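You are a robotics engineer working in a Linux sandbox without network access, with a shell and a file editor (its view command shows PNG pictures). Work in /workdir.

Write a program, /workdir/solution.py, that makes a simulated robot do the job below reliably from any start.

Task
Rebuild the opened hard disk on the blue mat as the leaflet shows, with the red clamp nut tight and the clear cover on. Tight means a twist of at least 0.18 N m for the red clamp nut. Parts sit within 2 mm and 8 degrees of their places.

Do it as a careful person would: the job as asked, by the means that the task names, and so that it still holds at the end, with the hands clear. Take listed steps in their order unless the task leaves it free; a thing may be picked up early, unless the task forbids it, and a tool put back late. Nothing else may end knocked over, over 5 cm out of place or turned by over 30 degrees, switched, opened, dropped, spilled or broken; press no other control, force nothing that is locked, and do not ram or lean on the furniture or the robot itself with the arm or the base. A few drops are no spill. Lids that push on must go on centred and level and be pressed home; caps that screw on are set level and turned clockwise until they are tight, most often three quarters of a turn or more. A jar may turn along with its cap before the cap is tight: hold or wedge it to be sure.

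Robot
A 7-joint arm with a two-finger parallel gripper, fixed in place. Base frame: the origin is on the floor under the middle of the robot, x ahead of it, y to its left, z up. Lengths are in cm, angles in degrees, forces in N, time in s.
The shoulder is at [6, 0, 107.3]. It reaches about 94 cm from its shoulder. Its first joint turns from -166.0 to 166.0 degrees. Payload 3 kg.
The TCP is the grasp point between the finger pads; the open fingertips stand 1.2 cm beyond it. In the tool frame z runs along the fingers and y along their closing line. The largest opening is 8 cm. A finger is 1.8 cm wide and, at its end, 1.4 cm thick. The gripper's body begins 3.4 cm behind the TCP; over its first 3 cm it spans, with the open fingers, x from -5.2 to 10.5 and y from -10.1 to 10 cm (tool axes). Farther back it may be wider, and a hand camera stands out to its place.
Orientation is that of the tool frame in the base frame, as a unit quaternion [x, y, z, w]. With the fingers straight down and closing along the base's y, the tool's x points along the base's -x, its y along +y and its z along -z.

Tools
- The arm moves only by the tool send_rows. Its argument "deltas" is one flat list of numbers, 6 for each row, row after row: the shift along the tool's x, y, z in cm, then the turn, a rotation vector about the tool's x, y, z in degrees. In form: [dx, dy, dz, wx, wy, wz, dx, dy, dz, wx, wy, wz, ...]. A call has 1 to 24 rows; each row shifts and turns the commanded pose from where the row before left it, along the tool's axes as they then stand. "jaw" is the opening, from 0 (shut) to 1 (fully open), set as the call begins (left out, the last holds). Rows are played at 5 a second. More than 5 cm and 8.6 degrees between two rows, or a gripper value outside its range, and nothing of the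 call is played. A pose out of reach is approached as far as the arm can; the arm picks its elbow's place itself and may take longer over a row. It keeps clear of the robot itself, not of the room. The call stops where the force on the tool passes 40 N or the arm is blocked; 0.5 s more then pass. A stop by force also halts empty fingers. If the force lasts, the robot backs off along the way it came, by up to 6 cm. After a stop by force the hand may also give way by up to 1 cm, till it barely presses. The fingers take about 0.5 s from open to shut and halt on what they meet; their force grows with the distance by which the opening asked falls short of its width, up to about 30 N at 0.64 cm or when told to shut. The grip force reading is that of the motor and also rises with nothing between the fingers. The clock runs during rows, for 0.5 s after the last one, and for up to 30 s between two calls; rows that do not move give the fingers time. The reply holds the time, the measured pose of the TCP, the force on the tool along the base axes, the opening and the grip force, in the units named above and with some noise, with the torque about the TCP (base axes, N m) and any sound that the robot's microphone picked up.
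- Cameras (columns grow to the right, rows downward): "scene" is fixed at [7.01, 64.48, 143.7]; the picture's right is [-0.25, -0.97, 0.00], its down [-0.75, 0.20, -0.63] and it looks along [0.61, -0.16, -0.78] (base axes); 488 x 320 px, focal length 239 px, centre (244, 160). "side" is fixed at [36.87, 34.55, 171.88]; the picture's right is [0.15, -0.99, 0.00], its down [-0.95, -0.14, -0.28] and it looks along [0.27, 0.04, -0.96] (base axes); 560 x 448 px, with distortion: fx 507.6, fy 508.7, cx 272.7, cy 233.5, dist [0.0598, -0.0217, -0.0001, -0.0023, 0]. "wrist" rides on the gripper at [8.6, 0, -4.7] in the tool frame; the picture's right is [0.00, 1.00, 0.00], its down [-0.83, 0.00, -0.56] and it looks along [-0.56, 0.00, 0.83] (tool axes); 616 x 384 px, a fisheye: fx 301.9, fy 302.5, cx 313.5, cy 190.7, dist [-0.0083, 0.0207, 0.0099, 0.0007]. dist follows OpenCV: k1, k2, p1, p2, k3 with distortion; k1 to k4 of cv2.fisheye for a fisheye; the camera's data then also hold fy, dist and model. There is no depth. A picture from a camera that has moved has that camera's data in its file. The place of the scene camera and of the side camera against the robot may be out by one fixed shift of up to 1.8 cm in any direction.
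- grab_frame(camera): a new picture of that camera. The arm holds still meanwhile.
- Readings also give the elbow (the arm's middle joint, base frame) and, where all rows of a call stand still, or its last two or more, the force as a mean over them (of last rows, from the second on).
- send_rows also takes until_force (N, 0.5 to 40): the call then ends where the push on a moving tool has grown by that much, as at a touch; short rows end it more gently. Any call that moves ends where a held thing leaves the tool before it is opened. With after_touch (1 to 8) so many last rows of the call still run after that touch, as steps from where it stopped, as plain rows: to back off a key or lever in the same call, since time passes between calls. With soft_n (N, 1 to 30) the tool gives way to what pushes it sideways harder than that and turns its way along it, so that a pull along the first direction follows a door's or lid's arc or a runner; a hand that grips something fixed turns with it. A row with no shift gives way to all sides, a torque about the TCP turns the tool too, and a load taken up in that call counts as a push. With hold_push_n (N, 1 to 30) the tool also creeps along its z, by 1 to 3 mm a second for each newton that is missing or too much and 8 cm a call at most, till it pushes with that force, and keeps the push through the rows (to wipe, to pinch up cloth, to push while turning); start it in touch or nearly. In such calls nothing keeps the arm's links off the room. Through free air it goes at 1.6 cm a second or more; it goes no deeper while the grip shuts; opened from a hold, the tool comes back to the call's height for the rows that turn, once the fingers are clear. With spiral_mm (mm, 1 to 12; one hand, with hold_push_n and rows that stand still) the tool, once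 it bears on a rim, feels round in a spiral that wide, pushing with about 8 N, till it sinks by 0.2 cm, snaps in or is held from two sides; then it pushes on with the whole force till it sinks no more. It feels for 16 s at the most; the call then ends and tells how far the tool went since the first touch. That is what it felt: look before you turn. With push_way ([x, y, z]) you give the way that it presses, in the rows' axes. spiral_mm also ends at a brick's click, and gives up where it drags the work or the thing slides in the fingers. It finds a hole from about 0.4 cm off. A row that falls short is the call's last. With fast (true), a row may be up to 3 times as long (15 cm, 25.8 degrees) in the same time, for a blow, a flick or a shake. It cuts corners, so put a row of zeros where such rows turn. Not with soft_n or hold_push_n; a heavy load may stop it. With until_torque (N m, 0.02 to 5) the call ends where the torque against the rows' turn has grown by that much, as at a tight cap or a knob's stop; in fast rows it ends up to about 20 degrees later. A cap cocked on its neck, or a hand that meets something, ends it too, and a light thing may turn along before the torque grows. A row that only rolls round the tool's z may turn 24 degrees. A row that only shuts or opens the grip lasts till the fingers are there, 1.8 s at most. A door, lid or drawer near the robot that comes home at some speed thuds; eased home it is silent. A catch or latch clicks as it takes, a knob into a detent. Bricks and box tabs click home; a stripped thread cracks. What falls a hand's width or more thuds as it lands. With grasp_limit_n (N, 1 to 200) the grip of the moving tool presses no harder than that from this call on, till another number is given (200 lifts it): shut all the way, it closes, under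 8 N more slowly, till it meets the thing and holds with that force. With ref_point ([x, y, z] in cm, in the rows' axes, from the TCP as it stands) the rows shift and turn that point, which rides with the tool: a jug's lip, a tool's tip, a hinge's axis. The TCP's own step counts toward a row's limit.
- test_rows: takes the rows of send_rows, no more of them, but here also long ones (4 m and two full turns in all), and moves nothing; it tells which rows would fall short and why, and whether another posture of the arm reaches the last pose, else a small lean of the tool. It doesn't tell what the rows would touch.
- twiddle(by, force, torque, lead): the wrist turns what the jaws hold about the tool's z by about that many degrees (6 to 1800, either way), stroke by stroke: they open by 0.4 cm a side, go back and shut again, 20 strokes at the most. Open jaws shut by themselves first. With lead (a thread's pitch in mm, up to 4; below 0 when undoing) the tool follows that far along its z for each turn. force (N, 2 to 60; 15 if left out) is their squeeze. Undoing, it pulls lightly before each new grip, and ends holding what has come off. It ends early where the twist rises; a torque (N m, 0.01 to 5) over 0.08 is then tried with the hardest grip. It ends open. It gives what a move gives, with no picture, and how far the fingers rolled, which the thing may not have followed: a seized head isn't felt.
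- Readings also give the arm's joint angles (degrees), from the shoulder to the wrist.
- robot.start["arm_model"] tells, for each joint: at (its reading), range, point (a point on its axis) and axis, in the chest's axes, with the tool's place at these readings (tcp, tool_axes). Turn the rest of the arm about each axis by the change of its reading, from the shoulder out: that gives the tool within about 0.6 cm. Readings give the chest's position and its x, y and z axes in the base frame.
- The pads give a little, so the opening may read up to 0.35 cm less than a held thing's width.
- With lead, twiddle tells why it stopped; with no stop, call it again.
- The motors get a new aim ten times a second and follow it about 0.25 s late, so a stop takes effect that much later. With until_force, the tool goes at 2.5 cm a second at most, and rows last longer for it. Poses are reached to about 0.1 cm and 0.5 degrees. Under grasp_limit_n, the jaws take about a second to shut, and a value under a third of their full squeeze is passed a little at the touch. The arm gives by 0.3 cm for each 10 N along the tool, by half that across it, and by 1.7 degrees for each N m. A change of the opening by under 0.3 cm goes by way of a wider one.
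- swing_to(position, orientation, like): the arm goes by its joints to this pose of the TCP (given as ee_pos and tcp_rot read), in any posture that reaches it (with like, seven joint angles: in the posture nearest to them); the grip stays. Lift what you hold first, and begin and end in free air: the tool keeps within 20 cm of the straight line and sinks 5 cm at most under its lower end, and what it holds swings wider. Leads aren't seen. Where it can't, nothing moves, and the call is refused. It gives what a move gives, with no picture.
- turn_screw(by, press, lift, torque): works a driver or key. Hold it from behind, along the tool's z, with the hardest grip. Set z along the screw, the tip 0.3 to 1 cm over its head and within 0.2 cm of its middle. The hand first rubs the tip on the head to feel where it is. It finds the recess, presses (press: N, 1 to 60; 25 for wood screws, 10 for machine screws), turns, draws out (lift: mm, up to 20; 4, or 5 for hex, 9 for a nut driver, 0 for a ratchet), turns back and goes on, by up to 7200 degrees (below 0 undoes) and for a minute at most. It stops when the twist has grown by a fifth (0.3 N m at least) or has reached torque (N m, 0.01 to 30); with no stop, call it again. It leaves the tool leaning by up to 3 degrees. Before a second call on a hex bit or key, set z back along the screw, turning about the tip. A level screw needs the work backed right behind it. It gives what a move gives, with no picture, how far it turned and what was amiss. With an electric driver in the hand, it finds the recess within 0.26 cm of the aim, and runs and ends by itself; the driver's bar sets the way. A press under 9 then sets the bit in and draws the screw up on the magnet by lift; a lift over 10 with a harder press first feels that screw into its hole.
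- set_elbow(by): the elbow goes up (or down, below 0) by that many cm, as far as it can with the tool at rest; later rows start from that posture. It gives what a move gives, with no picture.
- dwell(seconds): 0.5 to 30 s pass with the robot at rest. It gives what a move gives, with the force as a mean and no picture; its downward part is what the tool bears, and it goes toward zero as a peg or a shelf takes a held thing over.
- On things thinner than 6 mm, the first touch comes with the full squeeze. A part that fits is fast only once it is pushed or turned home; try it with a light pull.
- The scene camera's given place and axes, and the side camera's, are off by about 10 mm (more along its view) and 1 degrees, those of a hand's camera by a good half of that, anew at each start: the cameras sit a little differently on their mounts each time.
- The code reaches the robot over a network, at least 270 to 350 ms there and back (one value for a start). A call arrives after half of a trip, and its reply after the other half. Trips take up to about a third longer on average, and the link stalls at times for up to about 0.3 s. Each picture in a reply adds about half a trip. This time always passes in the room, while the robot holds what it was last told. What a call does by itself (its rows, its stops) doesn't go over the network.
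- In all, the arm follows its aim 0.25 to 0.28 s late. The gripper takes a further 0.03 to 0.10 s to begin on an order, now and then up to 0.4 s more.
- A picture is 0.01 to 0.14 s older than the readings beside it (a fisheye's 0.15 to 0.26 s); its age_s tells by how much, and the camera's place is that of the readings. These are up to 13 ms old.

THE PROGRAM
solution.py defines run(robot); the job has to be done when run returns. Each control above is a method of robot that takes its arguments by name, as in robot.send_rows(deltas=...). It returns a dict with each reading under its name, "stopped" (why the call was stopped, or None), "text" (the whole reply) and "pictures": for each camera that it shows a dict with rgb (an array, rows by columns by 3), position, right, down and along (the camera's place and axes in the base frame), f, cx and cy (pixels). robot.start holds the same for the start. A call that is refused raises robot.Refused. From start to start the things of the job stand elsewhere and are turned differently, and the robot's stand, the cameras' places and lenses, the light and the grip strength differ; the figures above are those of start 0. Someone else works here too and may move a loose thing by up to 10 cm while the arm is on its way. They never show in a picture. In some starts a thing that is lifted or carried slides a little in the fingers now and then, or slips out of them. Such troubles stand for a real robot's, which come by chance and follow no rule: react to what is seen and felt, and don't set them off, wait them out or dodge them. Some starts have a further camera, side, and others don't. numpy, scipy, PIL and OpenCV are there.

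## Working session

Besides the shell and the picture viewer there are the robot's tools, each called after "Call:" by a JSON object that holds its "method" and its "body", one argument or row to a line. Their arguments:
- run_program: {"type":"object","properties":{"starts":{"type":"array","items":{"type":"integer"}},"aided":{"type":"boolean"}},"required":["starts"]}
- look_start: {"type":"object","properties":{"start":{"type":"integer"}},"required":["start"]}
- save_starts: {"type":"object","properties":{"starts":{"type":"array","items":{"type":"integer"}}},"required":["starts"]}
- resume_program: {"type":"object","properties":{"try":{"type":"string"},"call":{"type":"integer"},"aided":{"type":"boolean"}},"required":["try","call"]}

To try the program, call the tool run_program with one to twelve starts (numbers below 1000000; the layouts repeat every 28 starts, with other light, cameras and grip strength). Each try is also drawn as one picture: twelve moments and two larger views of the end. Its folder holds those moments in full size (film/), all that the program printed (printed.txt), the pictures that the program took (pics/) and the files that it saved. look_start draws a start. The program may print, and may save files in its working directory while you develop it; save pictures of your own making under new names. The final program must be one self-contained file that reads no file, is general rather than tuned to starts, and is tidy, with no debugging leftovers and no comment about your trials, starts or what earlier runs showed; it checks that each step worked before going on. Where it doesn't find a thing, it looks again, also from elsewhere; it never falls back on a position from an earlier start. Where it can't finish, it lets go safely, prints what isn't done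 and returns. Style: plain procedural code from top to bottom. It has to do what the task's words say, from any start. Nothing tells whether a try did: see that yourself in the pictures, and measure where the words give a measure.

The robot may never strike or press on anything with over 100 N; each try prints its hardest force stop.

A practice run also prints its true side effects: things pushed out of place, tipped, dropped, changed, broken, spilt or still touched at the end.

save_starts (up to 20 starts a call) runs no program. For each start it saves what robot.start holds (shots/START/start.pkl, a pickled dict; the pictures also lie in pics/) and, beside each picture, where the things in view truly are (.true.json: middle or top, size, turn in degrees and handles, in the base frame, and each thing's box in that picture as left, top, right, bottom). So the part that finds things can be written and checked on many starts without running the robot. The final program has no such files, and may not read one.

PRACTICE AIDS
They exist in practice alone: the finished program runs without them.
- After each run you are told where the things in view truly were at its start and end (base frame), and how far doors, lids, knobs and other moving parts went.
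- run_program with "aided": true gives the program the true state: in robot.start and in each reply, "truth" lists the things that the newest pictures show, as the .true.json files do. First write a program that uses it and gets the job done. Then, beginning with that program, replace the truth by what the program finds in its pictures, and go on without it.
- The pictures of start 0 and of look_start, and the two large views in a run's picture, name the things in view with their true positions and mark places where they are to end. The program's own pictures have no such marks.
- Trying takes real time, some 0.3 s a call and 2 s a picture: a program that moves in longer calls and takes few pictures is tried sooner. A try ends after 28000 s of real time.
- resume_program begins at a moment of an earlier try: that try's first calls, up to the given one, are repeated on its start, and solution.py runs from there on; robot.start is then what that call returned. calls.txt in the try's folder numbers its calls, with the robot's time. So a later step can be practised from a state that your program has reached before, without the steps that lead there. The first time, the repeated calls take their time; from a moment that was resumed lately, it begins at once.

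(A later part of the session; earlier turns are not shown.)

View /workdir/tmp/a.png

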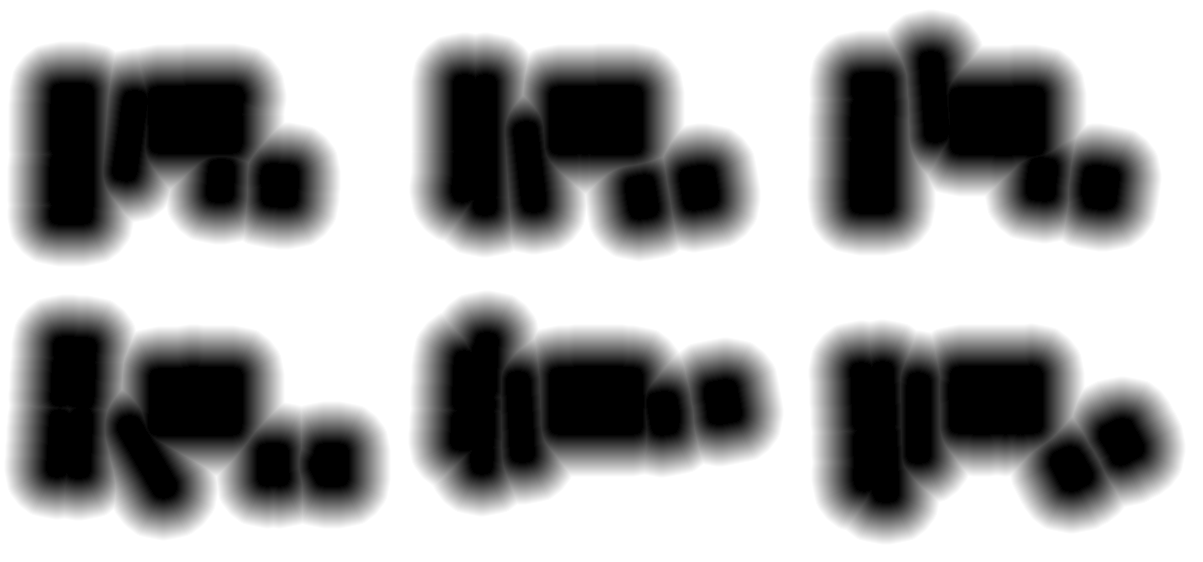

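```bash
cd /workdir; ls -la src tmp | head -80; cat build.sh; cat src/a_core.py src/b_see.py
```

```text
src:
total 80
drwxr-xr-x 2 agent agent  4096 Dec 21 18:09 .
drwxr-xr-x 8 agent agent  4096 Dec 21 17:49 ..
-rw-r--r-- 1 agent agent  3073 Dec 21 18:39 a_core.py
-rw-r--r-- 1 agent agent 10951 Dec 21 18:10 b_see.py
-rw-r--r-- 1 agent agent  6642 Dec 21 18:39 c_models.py
-rw-r--r-- 1 agent agent  9043 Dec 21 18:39 d_move.py
-rw-r--r-- 1 agent agent  4278 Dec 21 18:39 e_find.py
-rw-r--r-- 1 agent agent  7500 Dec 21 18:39 f_plan.py
-rw-r--r-- 1 agent agent  5082 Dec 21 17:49 g_do.py
-rw-r--r-- 1 agent agent  1729 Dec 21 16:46 x_collect.py
-rw-r--r-- 1 agent agent  2940 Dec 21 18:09 x_debug.py
-rw-r--r-- 1 agent agent   785 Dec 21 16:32 x_survey.py

tmp:
total 594344
drwxr-xr-x 2 agent agent      4096 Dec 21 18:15 .
drwxr-xr-x 8 agent agent      4096 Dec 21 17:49 ..
-rw-r--r-- 1 agent agent    142412 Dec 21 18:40 a.png
-rw-r--r-- 1 agent agent       965 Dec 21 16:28 a1.py
-rw-r--r-- 1 agent agent      1000 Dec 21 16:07 ba0.py
-rw-r--r-- 1 agent agent      3023 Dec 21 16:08 ba1.py
-rw-r--r-- 1 agent agent      3296 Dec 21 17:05 c_models_old.py
-rw-r--r-- 1 agent agent       350 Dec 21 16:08 cal0.pkl
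-rw-r--r-- 1 agent agent      1500 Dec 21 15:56 cam.py
-rw-r--r-- 1 agent agent       905 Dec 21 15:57 e1.py
-rw-r--r-- 1 agent agent      1689 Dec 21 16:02 e2.py
-rw-r--r-- 1 agent agent       687 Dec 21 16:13 e3.py
-rw-r--r-- 1 agent agent      1226 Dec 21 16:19 e4.py
-rw-r--r-- 1 agent agent      5924 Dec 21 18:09 env.py
-rw-r--r-- 1 agent agent    659511 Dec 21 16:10 filt.png
-rw-r--r-- 1 agent agent    619637 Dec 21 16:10 hub.png
-rw-r--r-- 1 agent agent      1411 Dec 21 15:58 lib0.py
-rw-r--r-- 1 agent agent      4119 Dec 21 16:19 lib1.py
-rw-r--r-- 1 agent agent      3759 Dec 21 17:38 loose59.pkl
-rw-r--r-- 1 agent agent      3759 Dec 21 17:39 loose60.pkl
-rw-r--r-- 1 agent agent      3759 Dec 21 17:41 loose62.pkl
-rw-r--r-- 1 agent agent      3759 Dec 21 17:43 loose63.pkl
-rw-r--r-- 1 agent agent      3759 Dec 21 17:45 loose65.pkl
-rw-r--r-- 1 agent agent      3759 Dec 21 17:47 loose66.pkl
-rw-r--r-- 1 agent agent      3759 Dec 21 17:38 loose69.pkl
-rw-r--r-- 1 agent agent      3759 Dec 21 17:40 loose70.pkl
-rw-r--r-- 1 agent agent      3759 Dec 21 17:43 loose77.pkl
-rw-r--r-- 1 agent agent      3759 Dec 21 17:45 loose79.pkl
-rw-r--r-- 1 agent agent      3759 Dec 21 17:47 loose81.pkl
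-rw-r--r-- 1 agent agent       776 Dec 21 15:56 lst.py
-rw-r--r-- 1 agent agent    588066 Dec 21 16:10 m.png
-rw-r--r-- 1 agent agent      1939 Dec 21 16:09 m0.py
-rw-r--r-- 1 agent agent      5269 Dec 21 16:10 m1.py
-rw-r--r-- 1 agent agent   2489420 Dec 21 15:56 m2.png
-rw-r--r-- 1 agent agent      1236 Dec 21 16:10 m2.py
-rw-r--r-- 1 agent agent       391 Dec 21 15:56 o.py
-rw-r--r-- 1 agent agent      2843 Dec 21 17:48 o1.txt
-rw-r--r-- 1 agent agent      2284 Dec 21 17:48 o2.txt
-rw-r--r-- 1 agent agent    568411 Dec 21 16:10 piv.png
-rw-r--r-- 1 agent agent       645 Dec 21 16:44 q.py
-rw-r--r-- 1 agent agent    594359 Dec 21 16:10 ramp.png
-rw-r--r-- 1 agent agent  54671464 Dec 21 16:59 set_blue .pkl
-rw-r--r-- 1 agent agent  54671497 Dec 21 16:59 set_clear.pkl
-rw-r--r-- 1 agent agent  54671398 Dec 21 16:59 set_head .pkl
-rw-r--r-- 1 agent agent  54671464 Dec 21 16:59 set_orang.pkl
-rw-r--r-- 1 agent agent 109340699 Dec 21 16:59 set_platt.pkl
-rw-r--r-- 1 agent agent  54671431 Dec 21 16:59 set_red c.pkl
-rw-r--r-- 1 agent agent  54671486 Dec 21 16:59 set_silve.pkl
-rw-r--r-- 1 agent agent 109340787 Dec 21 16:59 set_space.pkl
-rw-r--r-- 1 agent agent  54671464 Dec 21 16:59 set_white.pkl
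-rw-r--r-- 1 agent agent         0 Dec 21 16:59 sets.pkl
-rw-r--r-- 1 agent agent       756 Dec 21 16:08 t.py
-rw-r--r-- 1 agent agent    334167 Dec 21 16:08 t1.png
-rw-r--r-- 1 agent agent       669 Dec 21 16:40 t1.py
-rw-r--r-- 1 agent agent       874 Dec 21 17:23 t10.py
-rw-r--r-- 1 agent agent       744 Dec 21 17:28 t11.py
-rw-r--r-- 1 agent agent      1523 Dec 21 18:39 t12.py
-rw-r--r-- 1 agent agent       832 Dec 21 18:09 t13.py
-rw-r--r-- 1 agent agent       770 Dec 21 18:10 t14.py
-rw-r--r-- 1 agent agent       854 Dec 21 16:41 t2.py
-rw-r--r-- 1 agent agent       872 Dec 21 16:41 t3.py
-rw-r--r-- 1 agent agent    296430 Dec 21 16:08 t4.png
-rw-r--r-- 1 agent agent       404 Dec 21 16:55 t4.py
#!/bin/sh
cd /workdir; cat src/[a-p]_*.py $1 > solution.py; python3 -c "import ast;ast.parse(open('/workdir/solution.py').read())" && wc -l solution.py
import cv2
import numpy as np
from scipy.optimize import least_squares
from scipy.spatial.transform import Rotation

SHOULDER = np.array([6.0, 0.0, 107.3])
MOUNT = np.array([8.58, 0.0, -4.75])
UP = np.array([0.0, 0.0, 1.0])
STATE = {}


def unit(v):
    return v / (np.linalg.norm(v, axis=-1, keepdims=True) + 1e-12)


def wrap(angle, period=360.0):
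    return (angle + period / 2) % period - period / 2


def heading(angle):
    return np.array([np.cos(np.radians(angle)), np.sin(np.radians(angle)), 0.0])


def bearing(v):
    return np.degrees(np.arctan2(v[1], v[0]))


def turned(vector):
    return Rotation.from_rotvec(vector, degrees=True).as_matrix()


def attitude(yaw, lean=(0.0, 0.0)):
    return turned([lean[1], -lean[0], 0.0]) @ turned(yaw * UP) @ np.diag([-1.0, 1.0, -1.0])


def yaw_and_lean(p, R):
    lean = unit(R[:2, 2]) * np.degrees(np.arccos(np.clip(-R[2, 2], -1, 1)))
    yaw = bearing(-(turned([-lean[1], lean[0], 0.0]) @ R)[:, 0])
    middle = bearing(p - SHOULDER) + 45
    return middle + wrap(yaw - middle), lean


def wrist_distance(p, R):
    out = p - SHOULDER
    return np.linalg.norm(out - 20.7 * R[:, 2] - 8.8 * unit(out - R[:, 2] * (out @ R[:, 2])))


def reachable(p, R):
    yaw, lean = yaw_and_lean(p, R)
    return (24 < wrist_distance(p, R) < 70.4 and abs(yaw - bearing(p - SHOULDER) - 45) < 150
            and lean @ unit((p - SHOULDER)[:2]) > np.linalg.norm(lean) - 62)


def project(pic, points):
    x, y, z = np.moveaxis((points - pic["at"]) @ pic["axes"], -1, 0)
    r = np.hypot(x, y) + 1e-9
    k = pic["dist"]
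    if pic["fisheye"]:
        t = np.arctan2(r, z)
        t2 = t * t
        scale = t * (1 + t2 * (k[0] + t2 * (k[1] + t2 * (k[2] + t2 * k[3])))) / r
    else:
        z = np.maximum(z, 1e-3)
        t2 = np.minimum((r / z) ** 2, 2)
        scale = (1 + t2 * (k[0] + t2 * k[1])) / z
    return np.stack([x * scale, y * scale], -1) * pic["f"] + pic["centre"]


def picture(raw):
    axes = Rotation.from_matrix(np.array([raw["right"], raw["down"], raw["along"]]).T).as_matrix()
    dist = raw.get("dist")
    return dict(rgb=raw["rgb"], at=np.array(raw["position"], float), axes=axes,
                f=np.array([raw["f"], raw.get("fy", raw["f"])]), centre=np.array([raw["cx"], raw["cy"]]),
                dist=np.zeros(4) if dist is None else np.array(dist), fisheye=raw.get("model") == "fisheye")


def sample(image, uv, method=cv2.INTER_LINEAR):
    if not uv.size:
        return np.zeros(uv.shape[:-1] + image.shape[2:], image.dtype)
    values = cv2.remap(image, uv.reshape(len(uv), -1, 2).astype(np.float32), None, method)
    return values.reshape(uv.shape[:-1] + image.shape[2:])


def plane(centre, yaw, width, depth, cell):
    u, v = np.meshgrid(np.arange(-width / 2, width / 2 + 1e-6, cell), np.arange(-depth / 2, depth / 2 + 1e-6, cell))
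    return np.asarray(centre) + u[..., None] * heading(yaw) + v[..., None] * heading(yaw + 90)


def is_blue(rgb):
    level = np.log(rgb + 8.0)
    return (level[..., 2] - level[..., 0] > 0.35) & (level[..., 2] - level[..., 1] > 0.12) & (rgb[..., 2] > 40)


BLUE, DARK, PALE, GREY, AMBER, RED, LINES = range(7)
BRIGHTER, DARKER, WARMER, COLDER, ANY = (0.6, 0.6, 0.6), (-0.6, -0.6, -0.6), (1, 0, -1), (-1, 0, 1), (0, 0, 0)


def above(value, limit, width):
    return np.clip((value - limit) / width + 0.5, 0, 1)


def colour_maps(rgb):
    r, g, b = np.moveaxis(np.log(rgb + 10), -1, 0)
    neutral = above(0.3, np.abs(r - b - 0.05), 0.2) * above(0.25, np.abs(r - g), 0.15)
    light = (r + g) / 2
    return np.dstack([above(b - r, 0.35, 0.2) * above(b - g, 0.15, 0.1),
                      above(0.45, np.abs(r - b), 0.2) * above(4.55, light, 0.3),
                      neutral * above(light, 4.75, 0.4),
                      neutral,
                      above(g - b, 0.22, 0.2) * above(r - b, 0.33, 0.2) * above(0.85, r - g, 0.2) * above(r - g, -0.1, 0.1),
                      above(0.25, g - b, 0.2) * above(r - g, 0.5, 0.3)])


def mounted(view, error):
    at, axes = view["given"]
    return dict(view, at=at + axes @ error[:3], axes=axes @ turned(error[3:]), error=error)


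def develop(raw, p, R, gap):
    view = picture(raw)
    view = mounted(dict(view, given=(view["at"], view["axes"]), tool=(p, R)), STATE["camera error"])
    rgb = raw["rgb"].astype(np.float32)
    blue = is_blue(rgb)
    if blue.sum() > 4000:
        STATE["gain"] = np.float32([70, 102, 145]) / np.median(rgb[blue], 0)
    view["rgb"] = rgb * STATE["gain"]
    view["clear"] = np.zeros(blue.shape, np.float32)
    view["clear"][4:-4, 4:-4] = rgb.max(2)[4:-4, 4:-4] > 0
    for side in (1, -1):
        corners = np.array([(x, side * (gap / 2 + y), z) for x in (-1.0, 1.0) for y, z in
                            ((0, 1.3), (1.6, 1.3), (2.4, -1), (2.4, -4), (0, -4))])
        cv2.fillConvexPoly(view["clear"], cv2.convexHull(project(view, p + corners @ R.T).astype(np.int32)), 0)
    view["colours"] = colour_maps(cv2.GaussianBlur(view["rgb"], (0, 0), 0.6))
    return view


def circle(radius, x=0.0, y=0.0):
    count = 24 if radius < 2 else 48
    return np.array([(x, y) + radius * heading(a)[:2] for a in np.arange(count) * 360 / count])


def rectangle(length, width, x=0.0, y=0.0):
    return np.array([(1, -1), (1, 1), (-1, 1), (-1, -1)]) * (length / 2, width / 2) + (x, y)


def rounded(length, width, bevel):
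    return np.vstack([rectangle(length, width - 1.2 * bevel), rectangle(length - 1.2 * bevel, width)])[[0, 1, 5, 6, 2, 3, 7, 4]]


def border(corners, spacing, closed=True):
    for a, b in list(zip(corners, np.roll(corners, -1, 0)))[:len(corners) - (not closed)]:
        count = max(1, int(np.linalg.norm(b - a) / spacing))
        along = np.r_[unit(b - a), 0]
        for t in (np.arange(count) + 0.5) / count:
            yield np.r_[a + (0.05 + 0.9 * t) * (b - a), 0], along, np.cross(along, UP)


def face(corners, z, outside, spacing=0.25, facing=1, closed=True):
    return [(p + z * UP, along, facing * UP, 0 * UP, out, outside) for p, along, out in border(corners, spacing, closed)]


def solid(corners, foot, top, outside, spacing=0.25):
    edges = [(p + z * UP, along, cap, out, cap + out, outside)
             for z, cap in ((top, UP), (foot, -UP)) for p, along, out in border(corners, spacing)]
    sides = [out for _, _, out in border(corners, np.inf)]
    for i, corner in enumerate(corners):
        for z in np.arange(foot + 0.2, top - 0.15, spacing):
            edges.append((np.r_[corner, z], UP, sides[i], sides[i - 1], sides[i] + sides[i - 1], outside))
    return edges


def patch(corners, z, colour, spacing=0.5, facing=1):
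    return [np.r_[p + z * UP, facing, colour] for p, _, _ in border(corners, spacing)]


def visible_edges(edges, p, R, view):
    to_camera = unit((view["at"] - p) @ R - edges[:, 0])
    first, second = (edges[:, 2] * to_camera).sum(1), (edges[:, 3] * to_camera).sum(1)
    edges = edges[(first > 0) != (second > 0)]
    return edges[sample(view["clear"], project(view, p + edges[:, 0] @ R.T)) > 0.9]


def edge_hits(edges, p, R, view, reach):
    points = p + edges[:, 0] @ R.T
    uv = project(view, points)
    across = unit(project(view, points + 0.01 * edges[:, 1] @ R.T) - uv)[:, ::-1] * (1, -1)
    across *= np.sign(((project(view, points + 0.01 * edges[:, 4] @ R.T) - uv) * across).sum(1))[:, None]
    steps = np.arange(-round(2 * reach) - 2, round(2 * reach) + 3) / 2
    profile = sample(view["rgb"], uv[:, None] + steps[:, None] * across[:, None], cv2.INTER_CUBIC)
    change = profile[:, 2:] - profile[:, :-2]
    strength = np.where(edges[:, 5].any(1)[:, None], (change * edges[:, 5, None]).sum(2), np.linalg.norm(change, axis=2))
    left, middle, right = strength[:, :-2], strength[:, 1:-1], strength[:, 2:]
    steps = steps[2:-2]
    merit = np.sqrt(np.maximum(middle, 0)) * (middle >= left) * (middle >= right) * np.exp(-0.7 * (steps / reach) ** 2)
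    best = np.arange(len(uv)), merit.argmax(1)
    offset = steps[best[1]] + 0.25 * (left - right)[best] / np.minimum((left - 2 * middle + right)[best], -1e-6)
    weight = np.where(merit[best] > 0, np.clip((middle[best] - 2) / 10, 0, 1), 0)
    return uv + np.clip(offset, -reach, reach)[:, None] * across, across, weight, np.abs(offset)


def fit(model, p, R, views, slack, reaches, axes=np.eye(3)):
    slack = np.array(slack, float)
    x = np.zeros(len(slack))

    def placed(x):
        change = x * slack
        seen = [mounted(view, view["error"] + change[6:]) for view in views] if len(x) > 6 else views
        return p + axes @ change[:3], turned(axes @ change[3:6]) @ R, seen

    def misfit(x, hits, scale):
        p1, R1, seen = placed(x)
        error = np.concatenate([w * ((project(view, p1 + points @ R1.T) - uv) * across).sum(1)
                                for view, (points, uv, across, w, _) in zip(seen, hits)])
        return np.r_[np.sign(error) * scale * np.sqrt(np.log1p((error / scale) ** 2)), x]

    for reach in reaches:
        p1, R1, seen = placed(x)
        shown = [visible_edges(model["edges"], p1, R1, view) for view in seen]
        hits = [(edges[:, 0], *edge_hits(edges, p1, R1, view, reach)) for edges, view in zip(shown, seen)]
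        x = least_squares(misfit, x, args=(hits, reach / 3), method="lm", xtol=1e-4, ftol=1e-4).x
    support = np.concatenate([w * (offset < 0.8) for _, _, _, w, offset in hits])
    p1, R1, seen = placed(x)
    return dict(model=model, p=p1, R=R1, change=x * slack, support=support.sum() / (len(support) + 3),
                colour=colour_match(model, p1, R1, seen))


def colour_match(model, p, R, views):
    zones = model["zones"]
    total, count = 0.0, 1e-6
    for view in views:
        uv = project(view, p + zones[:, :3] @ R.T)
        shown = sample(view["clear"], uv) * (zones[:, 3] * ((view["at"] - p) @ R[:, 2]) >= 0)
        total += shown @ sample(view["colours"], uv)[np.arange(len(zones)), zones[:, 4].astype(int)]
        count += shown.sum()
    return total / count


def evidence(views, centre, yaw, width, depth, heights, cell):
    grid = plane(centre, yaw, width, depth, cell)
    volume = np.zeros((len(heights),) + grid.shape[:2] + (LINES + 2,), np.float32)
    for layer, z in zip(volume, heights):
        grid[..., 2] = z
        total = np.full(grid.shape[:2], 1e-9, np.float32)
        for view in views:
            uv = project(view, grid)
            ray = view["at"] - grid
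            weight = np.float32(sample(view["clear"], uv) * (ray[..., 2] / (ray * ray).sum(2)) ** 2)
            if weight.any():
                level = cv2.GaussianBlur(np.log(sample(view["rgb"], uv) + 20), (0, 0), 0.8)
                gx, gy = cv2.Sobel(level, -1, 1, 0, scale=0.125), cv2.Sobel(level, -1, 0, 1, scale=0.125)
                xx, xy, yy = (gx * gx).sum(2), (gx * gy).sum(2), (gy * gy).sum(2)
                layer[..., :LINES] += sample(view["colours"], uv) * weight[..., None]
                layer[..., LINES:] += np.dstack([yy - xx, -2 * xy]) * (weight / (xx + yy + 0.004))[..., None]
                total += weight
        layer /= total[..., None]
    lines = [volume[..., LINES:] @ np.float32(heading(a)[:2]) for a in range(0, 360, 45)]
    channels = np.concatenate([np.moveaxis(volume[..., :LINES], -1, 0), lines], dtype=np.float32)
    return dict(channels=channels, grid=grid, yaw=yaw, heights=heights, cell=cell)


def lowest(model, R):
    return (model["hull"] @ R[2]).min()


def search(model, space, turns, levels, count, trim=0.0):
    heights, cell = space["heights"], space["cell"]
    rise, trim = heights[1] - heights[0], int(trim / cell)
    margin = int(np.hypot(model["radius"], model["height"]) / cell) + 2
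    first, last = np.searchsorted(heights, levels)
    grid = space["grid"][trim:-trim or None, trim:-trim or None, :2]
    size = (last - first,) + grid.shape[:2]
    padded = np.pad(space["channels"], ((0, 0), (0, size[0]), (margin, margin), (margin, margin)))
    windows = np.lib.stride_tricks.sliding_window_view(padded, size, (1, 2, 3))
    best, which = np.full(size, -1, np.float32), np.zeros(size, int)
    for index, R in enumerate(turns):
        local = turned(-space["yaw"] * UP) @ R
        edges = model["edges"][(model["edges"][:, 2:4] @ R[2]).max(1) > 0.7]
        edges = edges[np.abs(edges[:, 1] @ R[2]) < 0.7]
        zones = model["zones"][model["zones"][:, 3] * R[2, 2] >= 0]
        kinds = LINES + np.round(bearing((edges[:, 1] @ local.T).T) / 22.5) % 8
        cues = [(edges[:, 0], kinds, 1.0)]
        cues += [(zones[zones[:, 4] == kind, :3], zones[zones[:, 4] == kind, 4], 1 / len(set(zones[:, 4]))) for kind in set(zones[:, 4])]
        score = np.ones_like(best)
        for points, kinds, power in cues:
            cells = np.round((points @ local.T - lowest(model, R) * UP) / (cell, cell, rise)) + (margin + trim, margin + trim, first)
            cells[:, 2] = np.clip(cells[:, 2], 0, len(heights))
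            cells = np.c_[cells, kinds][np.linspace(0, len(cells) - 1, min(len(cells), int(60 * power))).astype(int)].astype(int)
            score *= (np.maximum(sum(windows[kind, z, y, x] for x, y, z, kind in cells), 0) / max(len(cells), 1)) ** np.float32(power)
        which[score > best] = index
        best = np.maximum(best, score)
    found = []
    for _ in range(count):
        z, y, x = np.unravel_index(best.argmax(), size)
        R = turns[which[z, y, x]]
        found.append(dict(model=model, p=np.r_[grid[y, x], heights[first + z] - lowest(model, R)], R=R, score=float(best[z, y, x])))
        best[:, np.linalg.norm(grid - grid[y, x], axis=2) < model["radius"]] = -1
    return found


def shape(name, edges, zones, lumps, **facts):
    hull = np.array([np.r_[corner + (x, y), z + side * height] for x, y, z, a, b, height, radius, _ in lumps for side in (1, -1)
                     for corner in (circle(radius)[::2] if radius else rectangle(2 * a, 2 * b))])
    return dict(name=name, edges=np.array(edges, float), zones=np.array(zones, float), lumps=np.array(lumps), hull=hull,
                radius=np.linalg.norm(hull[:, :2], axis=1).max(), height=hull[:, 2].max(), **facts)
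```

```bash
cd /workdir; cat src/c_models.py src/d_move.py
```

```text
def lump(length, width, foot, top, x=0.0, y=0.0, yaw=0.0):
    return np.array([x, y, (foot + top) / 2, length / 2, width / 2, (top - foot) / 2, 0, yaw])


def post(radius, foot, top, x=0.0, y=0.0):
    return np.array([x, y, (foot + top) / 2, radius, radius, (top - foot) / 2, radius, 0])


def across(axis, width, height, depths=(0.6, 0.4, 0.2, 0.0), x=0.0):
    return np.array([x, 0, height]), heading(axis), width, depths


HUB, PIVOT, YOKES, RAMP_POCKET, FILTER_POCKET = (-2.81, 0.2), (2.605, -1.4), (4.47, -0.41), (-1.595, -3.64), (4.21, 3.31)
UPRIGHT, OVERTURNED = np.eye(3), turned([180, 0, 0])
SIDES = [turned(v) for v in ([90, 0, 0], [-90, 0, 0], [0, 90, 0], [0, -90, 0])]
SIGNS = [(1, 1), (1, -1), (-1, 1), (-1, -1)]

DRIVE = shape(
    "drive",
    [edge for edge in solid(rectangle(18.57, 13.35), 0.0, 0.77, COLDER, 0.6) if edge[2][2] > 0]
    + solid(rectangle(14.7, 10.2), 0.8, 1.68, BRIGHTER, 0.6)
    + face(rectangle(1.58, 0.89, 0.8, 3.81), 1.23, COLDER)
    + face(circle(1.55, *HUB), 1.53, DARKER),
    patch(rectangle(17.4, 11.9), 0.77, GREY, 2.5) + patch(rectangle(11, 6), 1.1, DARK, 2)
    + patch(rectangle(1, 0.4, 0.8, 3.81), 1.23, AMBER, 0.3) + patch(rectangle(0.8, 0.8, *HUB), 3.43, PALE, 0.3),
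    [lump(18.6, 13.4, 0, 0.8), lump(14.7, 10.2, 0, 1.1), post(0.97, 0, 3.45, *HUB), post(1.55, 0, 1.5, *HUB),
     post(0.25, 0, 3.0, *PIVOT), post(0.19, 0, 2.85, 3.575, 1.27), post(0.19, 0, 2.85, 5.365, -2.09),
     lump(1.8, 1.4, 0, 1.4, *RAMP_POCKET, 28), lump(3.1, 1.9, 0, 1.4, *FILTER_POCKET), lump(1.6, 0.9, 0, 1.2, 0.8, 3.81)]
    + [lump(14.7, 0.2, 0, 1.7, 0, 5 * side) for side in (1, -1)] + [lump(0.2, 10.2, 0, 1.7, 7.25 * side) for side in (1, -1)]
    + [post(0.33, 0, 2.4, 6.73 * u, 4.46 * v) for u, v in SIGNS] + [lump(1, 2, 0, 1.6, 7.9 * u, 3 * v) for u, v in SIGNS])

RAMP = shape(
    "orange ramp",
    [edge for edge in solid(rectangle(1.4, 1.0), 0, 1.5, COLDER, 0.15) if edge[0][0] < 0.69 or edge[0][2] < 1.5]
    + face(np.array([(0.19, -0.35), (0.19, 0.35)]), 1.5, DARKER, 0.06, closed=False),
    patch(rectangle(0.5, 0.6, -0.3), 1.5, AMBER, 0.2) + patch(rectangle(1.0, 0.6), 1.0, AMBER, 0.3),
    [lump(1.4, 1.0, 0, 1.5)], count=1, period=360, rests=[UPRIGHT, OVERTURNED] + SIDES, twins=[turned(180 * UP)],
    doubt=0.5, tumbles=(70, 64),
    grips=[across(90, 1.0, 1.15)], spare=[across(90, 1.0, 0.75), across(0, 1.4, 0.75)])

PLATTER = shape(
    "platter",
    face(circle(3.25), 0.13, ANY) + face(circle(1.0), 0.13, ANY),
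    patch(circle(2.3), 0.13, GREY),
    [post(3.25, 0, 0.13)], count=3, period=0, rests=[UPRIGHT], tumbles=(60, 45),
    grips=[across(0, 6.5, 0.065, (0.55, 0.35, 0.2, 0.05))], spare=[])

SPACER = shape(
    "spacer ring",
    solid(circle(1.45), 0, 0.4, COLDER) + face(circle(1.0)[::-1], 0.4, COLDER),
    patch(circle(1.22), 0.4, AMBER),
    [post(1.45, 0, 0.4)], count=2, period=0, rests=[UPRIGHT], tumbles=(60, 45),
    grips=[across(0, 2.9, 0.2, (0.3, 0.15))], spare=[across(0, 2.9, 0.3, (0.15,))])

NUT = shape(
    "red clamp nut",
    solid(circle(1.5), 0, 0.75, COLDER) + face(circle(0.99)[::-1], 0.75, COLDER),
    patch(circle(1.22), 0.75, RED),
    [post(1.5, 0, 0.75)], count=1, period=0, rests=[UPRIGHT], tumbles=(60, 45),
    grips=[across(0, 3.0, 0.4, (0.4, 0.28))], spare=[across(0, 3.0, 0.55, (0.2,))])

SILVER_YOKE = shape(
    "silver yoke",
    face(rectangle(4.6, 2.0), 0.25, ANY)
    + [edge for x in (1.9, -1.9) for edge in face(circle(0.39, x), 1.0, ANY)[::2] + face(circle(0.22, x)[::-1], 1.0, DARKER)[::3]],
    patch(rectangle(4.2, 1.7), 0.25, PALE) + patch(rectangle(2, 0.6), 0.4, GREY),
    [lump(4.6, 2.0, 0, 0.45), post(0.39, 0, 1.0, 1.9), post(0.39, 0, 1.0, -1.9)], 
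    count=1, period=180, rests=[UPRIGHT, OVERTURNED], tumbles=(110, 104),
    grips=[across(0, 4.6, 0.15, (0.25, 0.1))], spare=[across(90, 2.0, 0.12, x=x) for x in (0, 1.7)])

BLUE_YOKE = shape(
    "blue yoke",
    face(rectangle(4.6, 2.0), 0.55, ANY) + [edge for x in (1.9, -1.9) for edge in face(circle(0.25, x)[::-1], 0.55, DARKER)[::3]],
    patch(rectangle(4.2, 1.6), 0.55, BLUE) + patch(rectangle(2, 0.6), 0.55, BLUE),
    [lump(4.6, 2.0, 0, 0.55)], count=1, period=180, rests=[UPRIGHT, OVERTURNED], tumbles=(110, 104),
    grips=[across(0, 4.6, 0.4, (0.35, 0.2))], spare=[across(90, 2.0, 0.38, x=x) for x in (0, 1.7)])

ARM = np.array([(-0.7, 0.55), (-3.1, 0.22), (-4.4, 0.06), (-4.4, -0.06), (-3.1, -0.22), (-0.7, -0.55)])
COIL = np.array([(0.9, -0.5), (2.84, -1.14), (2.84, 1.14), (0.9, 0.5)])
HEAD = shape(
    "head stack",
    [edge for hub, arm, coil, facing in ((1.4, 1.25, 0.45, 1), (0, 0.1, 0.3, -1)) for edge in
     face(np.roll(circle(0.77), 9, 0)[:19], hub, ANY, facing=facing, closed=False)
     + face(circle(0.28)[::-1], hub, DARKER, facing=facing)[::2]
     + face(ARM, arm, ANY, facing=facing, closed=False) + face(COIL, coil, ANY, facing=facing, closed=False)],
    [zone for z, low, facing in ((1.35, 0.45, 1), (0.05, 0.3, -1)) for zone in
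     patch(circle(0.52)[::3], z, PALE, facing=facing) + patch(rectangle(2, 0.2, -1.8), z, PALE, facing=facing)
     + patch(rectangle(0.1, 0.1), z, DARK, facing=facing) + patch(rectangle(0.8, 0.4, 1.9), low, DARK, 0.3, facing)],
    [post(0.77, 0, 1.4), lump(2.0, 0.9, 0.1, 1.25, -1.5), lump(2.0, 0.4, 0.1, 1.25, -3.45), lump(1.0, 1.5, 0.3, 0.45, 1.35),
     lump(1.0, 2.28, 0.3, 0.45, 2.34)],
    count=1, period=360, rests=[UPRIGHT, OVERTURNED], twins=[OVERTURNED],
    tumbles=(112, 106), grips=[across(90, 1.55, 1.0, (0.45, 0.25))],
    spare=[across(angle, 1.55, height, (0.4, 0.2)) for angle in (90, 70, 110) for height in (0.9, 0.4)] + [across(0, 7.25, 0.4, (0.3, 0.15), -0.8)])

FILTER = shape(
    "white filter",
    solid(rounded(2.6, 1.4, 0.25), 0, 1.58, (-1, -0.5, 0), 0.2) + face(rounded(1.98, 0.89, 0.2), 1.58, BRIGHTER, 0.2),
    patch(rectangle(2.3, 1.12), 1.58, PALE, 0.3) + patch(rectangle(1.4, 0.3), 1.58, GREY),
    [lump(2.6, 1.4, 0, 1.6)], count=1, period=180, rests=[UPRIGHT, OVERTURNED] + SIDES[::2],
    tumbles=(70, 64), grips=[across(0, 2.6, 1.2), across(90, 1.4, 1.2)], spare=[across(0, 2.6, 0.8), across(90, 1.4, 0.8)])

COVER = shape(
    "clear cover",
    solid(rectangle(14.7, 10.2), 0, 2.15, COLDER, 0.9) + solid(circle(1.09), 2.8, 4.12, BRIGHTER),
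    patch(circle(0.8)[::2], 4.12, DARK) + patch(rectangle(0.3, 0.3), 4.12, DARK) + patch(rectangle(11, 7), 2.15, BLUE, 3),
    [lump(14.7, 10.2, 0, 2.25), post(1.1, 2.2, 4.25)], count=1, period=180, rests=[UPRIGHT], doubt=0.25,
    tumbles=(), grips=[across(angle, 2.2, 3.6, (0.7, 0.45)) for angle in range(0, 180, 15)], spare=[])

PARTS = [RAMP, PLATTER, SPACER, NUT, SILVER_YOKE, HEAD, BLUE_YOKE, FILTER, COVER]


def block(xs, ys, zs):
    return np.stack(np.meshgrid(xs, ys, zs), -1).reshape(-1, 3)


BODY = np.vstack([block(np.linspace(-2.2, 2.2, 5), np.linspace(-10.2, 10.2, 21), [-3.4]),
                  block([-3.2, 3.2], [-10.2, 0, 10.2], [-7, -10]),
                  block(np.linspace(7, 10.6, 4), np.linspace(-2, 2, 5), [-3.4]),
                  block([-5.3, -4], np.linspace(-3, 3, 5), [-4.2]),
                  block([-6, 6], [-6, 6], [-14, -24])])


def fingers(narrow, wide):
    points = [block(np.linspace(-0.9, 0.9, 7), np.linspace(narrow / 2, wide / 2 + thickness, 7), [z])
              for z, thickness in ((1.2, 1.4), (0.4, 1.6), (-0.4, 1.9), (-1.4, 2.2), (-2.4, 2.5))]
    return np.vstack(points + [half * (1, -1, 1) for half in points])


def on_mat(points):
    return (points - STATE["mat"]["p"]) @ STATE["mat"]["R"]


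def leaflet_gap(points):
    local = on_mat(points)
    return (STATE["mat"]["size"][1] / 2 + 3.0 + 0.25 * local[..., 2] - local[..., 1]).min(-1)


def note(reply):
    STATE["reply"] = reply
    STATE["p"] = np.array(reply["ee_pos"], float) + STATE["bias"]
    STATE["R"] = Rotation.from_quat(reply["tcp_rot"]).as_matrix()
    return reply


def as_numbers(p, R):
    return np.r_[p, np.hstack(yaw_and_lean(p, R))]


def between(a, b, step):
    count = int(max(np.linalg.norm(b[:3] - a[:3]) / step, np.linalg.norm(b[3:] - a[3:]) / 7.8)) + 1
    return list(np.linspace(a, b, count + 1)[1:])


def follow(robot, path, step=4.5, still=0, **options):
    p, R = STATE["aim"]
    last, rows = as_numbers(p, R), []
    for waypoint in path:
        for q in between(last, waypoint, step):
            R1 = attitude(q[3], q[4:])
            rows.append(np.r_[R.T @ (q[:3] - p), Rotation.from_matrix(R.T @ R1).as_rotvec(degrees=True)])
            p, R = q[:3], R1
        last = waypoint
    rows += [np.zeros(6)] * still
    for i in range(0, len(rows), 24):
        reply = note(robot.send_rows(deltas=np.concatenate(rows[i:i + 24]).tolist(), **options))
        if reply["stopped"]:
            break
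    arrived = not reply["stopped"] and np.linalg.norm(STATE["p"] - p) < 0.6
    STATE["aim"] = (p, R) if arrived else (STATE["p"], STATE["R"])
    return arrived


def move(robot, p, R=None, **options):
    return follow(robot, [as_numbers(p, STATE["aim"][1] if R is None else R)], **options)


def travel(robot, p, R, load=np.zeros((0, 3)), **options):
    body = np.vstack([BODY, fingers(0, 8), load])
    start, goal = as_numbers(*STATE["aim"]), as_numbers(p, R)
    path = []
    for q in [start] + between(start, goal, 3.5):
        q, R1 = q.copy(), attitude(q[3], q[4:])
        q[2] = max(q[2], STATE["mat"]["p"][2] + 5.0 - (body @ R1[2]).min())
        if path:
            q[:3] += min(leaflet_gap(q[:3] + body @ R1.T) - 0.3, 0) * STATE["mat"]["R"][:, 1]
            while np.linalg.norm(q[:2]) > 60 and wrist_distance(q[:3], R1) > 71:
                q[:2] -= 0.3 * unit(q[:2] - SHOULDER[:2])
        path.append(q)
    path = [q for q in path + [goal] if np.abs(q - start).max() > 1e-3]
    return follow(robot, [q for q, before in zip(path, [start] + path) if np.abs(q - before).max() > 1e-3], still=2, **options)


def snap(robot):
    raw = robot.grab_frame(camera="wrist")["pictures"]["wrist"]
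    return develop(raw, STATE["p"], STATE["R"], STATE["reply"]["finger_gap"])


def look(robot, target, count, distance=13.5, pitch=0.0, earlier=()):
    local = MOUNT + distance * np.array([-0.438, 0, 0.899])
    outward = unit((target - SHOULDER)[:2])
    body = np.vstack([BODY, fingers(8, 8)])
    options = []
    for yaw in range(0, 360, 15):
        for lean in range(0, 41, 5):
            R = attitude(yaw, lean * outward + pitch * heading(yaw)[:2])
            p = target - R @ local
            p[2] = max(p[2], STATE["mat"]["p"][2] + 5.0 - (body @ R[2]).min())
            if reachable(p, R) and leaflet_gap(p + body @ R.T) > 0.5:
                options.append((p, R, unit(p + R @ MOUNT - target), lean))
                break
    views = []
    while options and len(views) < count:
        rays = [unit(view["at"] - target) for view in views + list(earlier)]
        now = as_numbers(*STATE["aim"])
        costs = [lean / 3 + np.degrees(np.arccos(ray[2])) / 3 + abs(as_numbers(p, R)[3] - now[3]) / 12
                 - min([32] + [np.degrees(np.linalg.norm(ray - other)) for other in rays]) for p, R, ray, lean in options]
        p, R, _, _ = options.pop(int(np.argmin(costs)))
        travel(robot, p, R, jaw=1)
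        views.append(snap(robot))
    return views


def find_mat(views, z):
    grid = plane([45, 10, z], 0, 170, 210, 0.5)
    votes = np.any([is_blue(sample(view["rgb"], project(view, grid))) for view in views], 0).astype(np.uint8)
    votes = cv2.morphologyEx(votes, cv2.MORPH_OPEN, np.ones((5, 5)))
    count, labels, stats, _ = cv2.connectedComponentsWithStats(votes)
    if count < 2 or stats[1:, 4].max() < 1500:
        return None
    (x, y), size, yaw = cv2.minAreaRect(grid[labels == 1 + stats[1:, 4].argmax()][:, :2].astype(np.float32))
    centre = np.array([x, y, z])
    yaw += 90 * (size[0] < size[1])
    yaw += 180 * (heading(yaw + 90) @ (centre - SHOULDER) < 0)
    return dict(p=centre, R=turned(yaw * UP), yaw=yaw, size=(max(size), min(size)))


def find_boards(views):
    mat = STATE["mat"]
    grid = plane(mat["p"] + 0.3 * UP, mat["yaw"], 80, 56, 0.2)
    covered = ~np.any([is_blue(sample(view["rgb"], project(view, grid))) for view in views], 0)
    covered &= (np.abs(on_mat(grid)[..., :2]) < np.array(mat["size"]) / 2 + 1).all(-1)
    boards = cv2.morphologyEx(covered.astype(np.uint8), cv2.MORPH_OPEN, cv2.getStructuringElement(cv2.MORPH_ELLIPSE, (19, 19)))
    return 0.2 * cv2.distanceTransform(1 - cv2.dilate(boards, np.ones((3, 3))), cv2.DIST_L2, 5)


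def board_distance(points):
    cells = np.clip(np.round((on_mat(points)[:, :2] + (40, 28)) / 0.2).astype(int), 0, (400, 280))
    return STATE["boards"][cells[:, 1], cells[:, 0]]


def survey(robot, shift=0.0):
    mat, views = STATE["mat"], []
    for u, v in ((-21, -17), (-21, 1), (0, 1), (21, 1), (21, -17), (0, -17)):
        camera = mat["p"] + mat["R"] @ (u + shift, v + shift, 24)
        outward = unit((camera - SHOULDER)[:2])
        poses = [(camera - back * np.r_[outward, 0.3] - R @ MOUNT, R) for back in range(0, 30, 2)
                 for R in (attitude(mat["yaw"] + 90, lean * outward - 12 * heading(mat["yaw"] + 90)[:2]) for lean in (0, 7, 14))]
        travel(robot, *next((pose for pose in poses if reachable(*pose)), poses[-1]), jaw=1)
        views.append(snap(robot))
    return views


def find_drive(views):
    mat = STATE["mat"]
    space = evidence(views, mat["p"], mat["yaw"], 56, 40, mat["p"][2] + np.arange(-3, 6.1, 0.6), 0.3)
    return search(DRIVE, space, [turned(a * UP) for a in range(0, 360, 3)], mat["p"][2] + np.array([-3.1, 3.1]), 1)[0]


def solve_camera(drive, views, distant):
    corners = np.c_[rectangle(12, 8), np.ones(4)]
    yaw, pairs = bearing(drive["R"][:, 0]), []
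    for view in views:
        space = evidence([view], drive["p"], yaw, 25, 20, drive["p"][2] + np.arange(-2.8, 6.1, 0.35), 0.16)
        seen = search(DRIVE, space, [drive["R"]], drive["p"][2] + np.array([-2.9, 2.9]), 1)[0]
        seen = fit(DRIVE, seen["p"], seen["R"], [view], [1, 1, 1, 1, 1, 2], (9, 6, 4, 2.5, 1.5))
        if seen["support"] > 0.4:
            pairs.append((view, project(view, seen["p"] + corners @ seen["R"].T)))
    if len(pairs) < 5:
        return None

    def misfit(x):
        points = x[:3] + corners @ turned(x[3] * UP).T
        return np.concatenate([(project(mounted(view, x[4:]), points) - uv).ravel() for view, uv in pairs] + [x[4:]])

    x = least_squares(misfit, np.r_[drive["p"], yaw, np.zeros(6)], loss="soft_l1").x
    drive = fit(DRIVE, x[:3], turned(x[3] * UP), [mounted(view, x[4:]) for view in views + distant],
                [1, 1, 1, 0.001, 0.001, 2, 1, 1, 1, 1, 1, 1], (6, 4, 2.5, 1.5, 1.5))
    return dict(drive, error=x[4:] + drive["change"][6:]) if drive["support"] > 0.55 else None


def calibrate(robot, views):
    drive = find_drive(views)
    close = look(robot, drive["p"] + UP, 4, 13)
    close += look(robot, drive["p"] + UP, 4, 17, -20, close)
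    drive = solve_camera(drive, close, views)
    if drive is None:
        return None
    rows = np.vstack([np.c_[np.eye(3), view["tool"][1]] for view in views + close])
    gaps = np.concatenate([view["given"][0] - view["tool"][0] - view["tool"][1] @ MOUNT for view in views + close])
    STATE["bias"] = np.linalg.lstsq(rows, gaps, rcond=None)[0][:3]
    STATE["camera error"] = drive["error"]
    STATE["aim"] = STATE["aim"][0] + STATE["bias"], STATE["aim"][1]
    note(STATE["reply"])
    return drive, [mounted(view, drive["error"]) for view in views + close]


def begin(robot):
    STATE.update({"bias": np.zeros(3), "camera error": np.zeros(6), "gain": np.ones(3, np.float32)})
    note(robot.start)
    STATE["aim"] = STATE["p"], STATE["R"]
    STATE["mat"] = find_mat([picture(raw) for raw in robot.start["pictures"].values()], 75.2)
```

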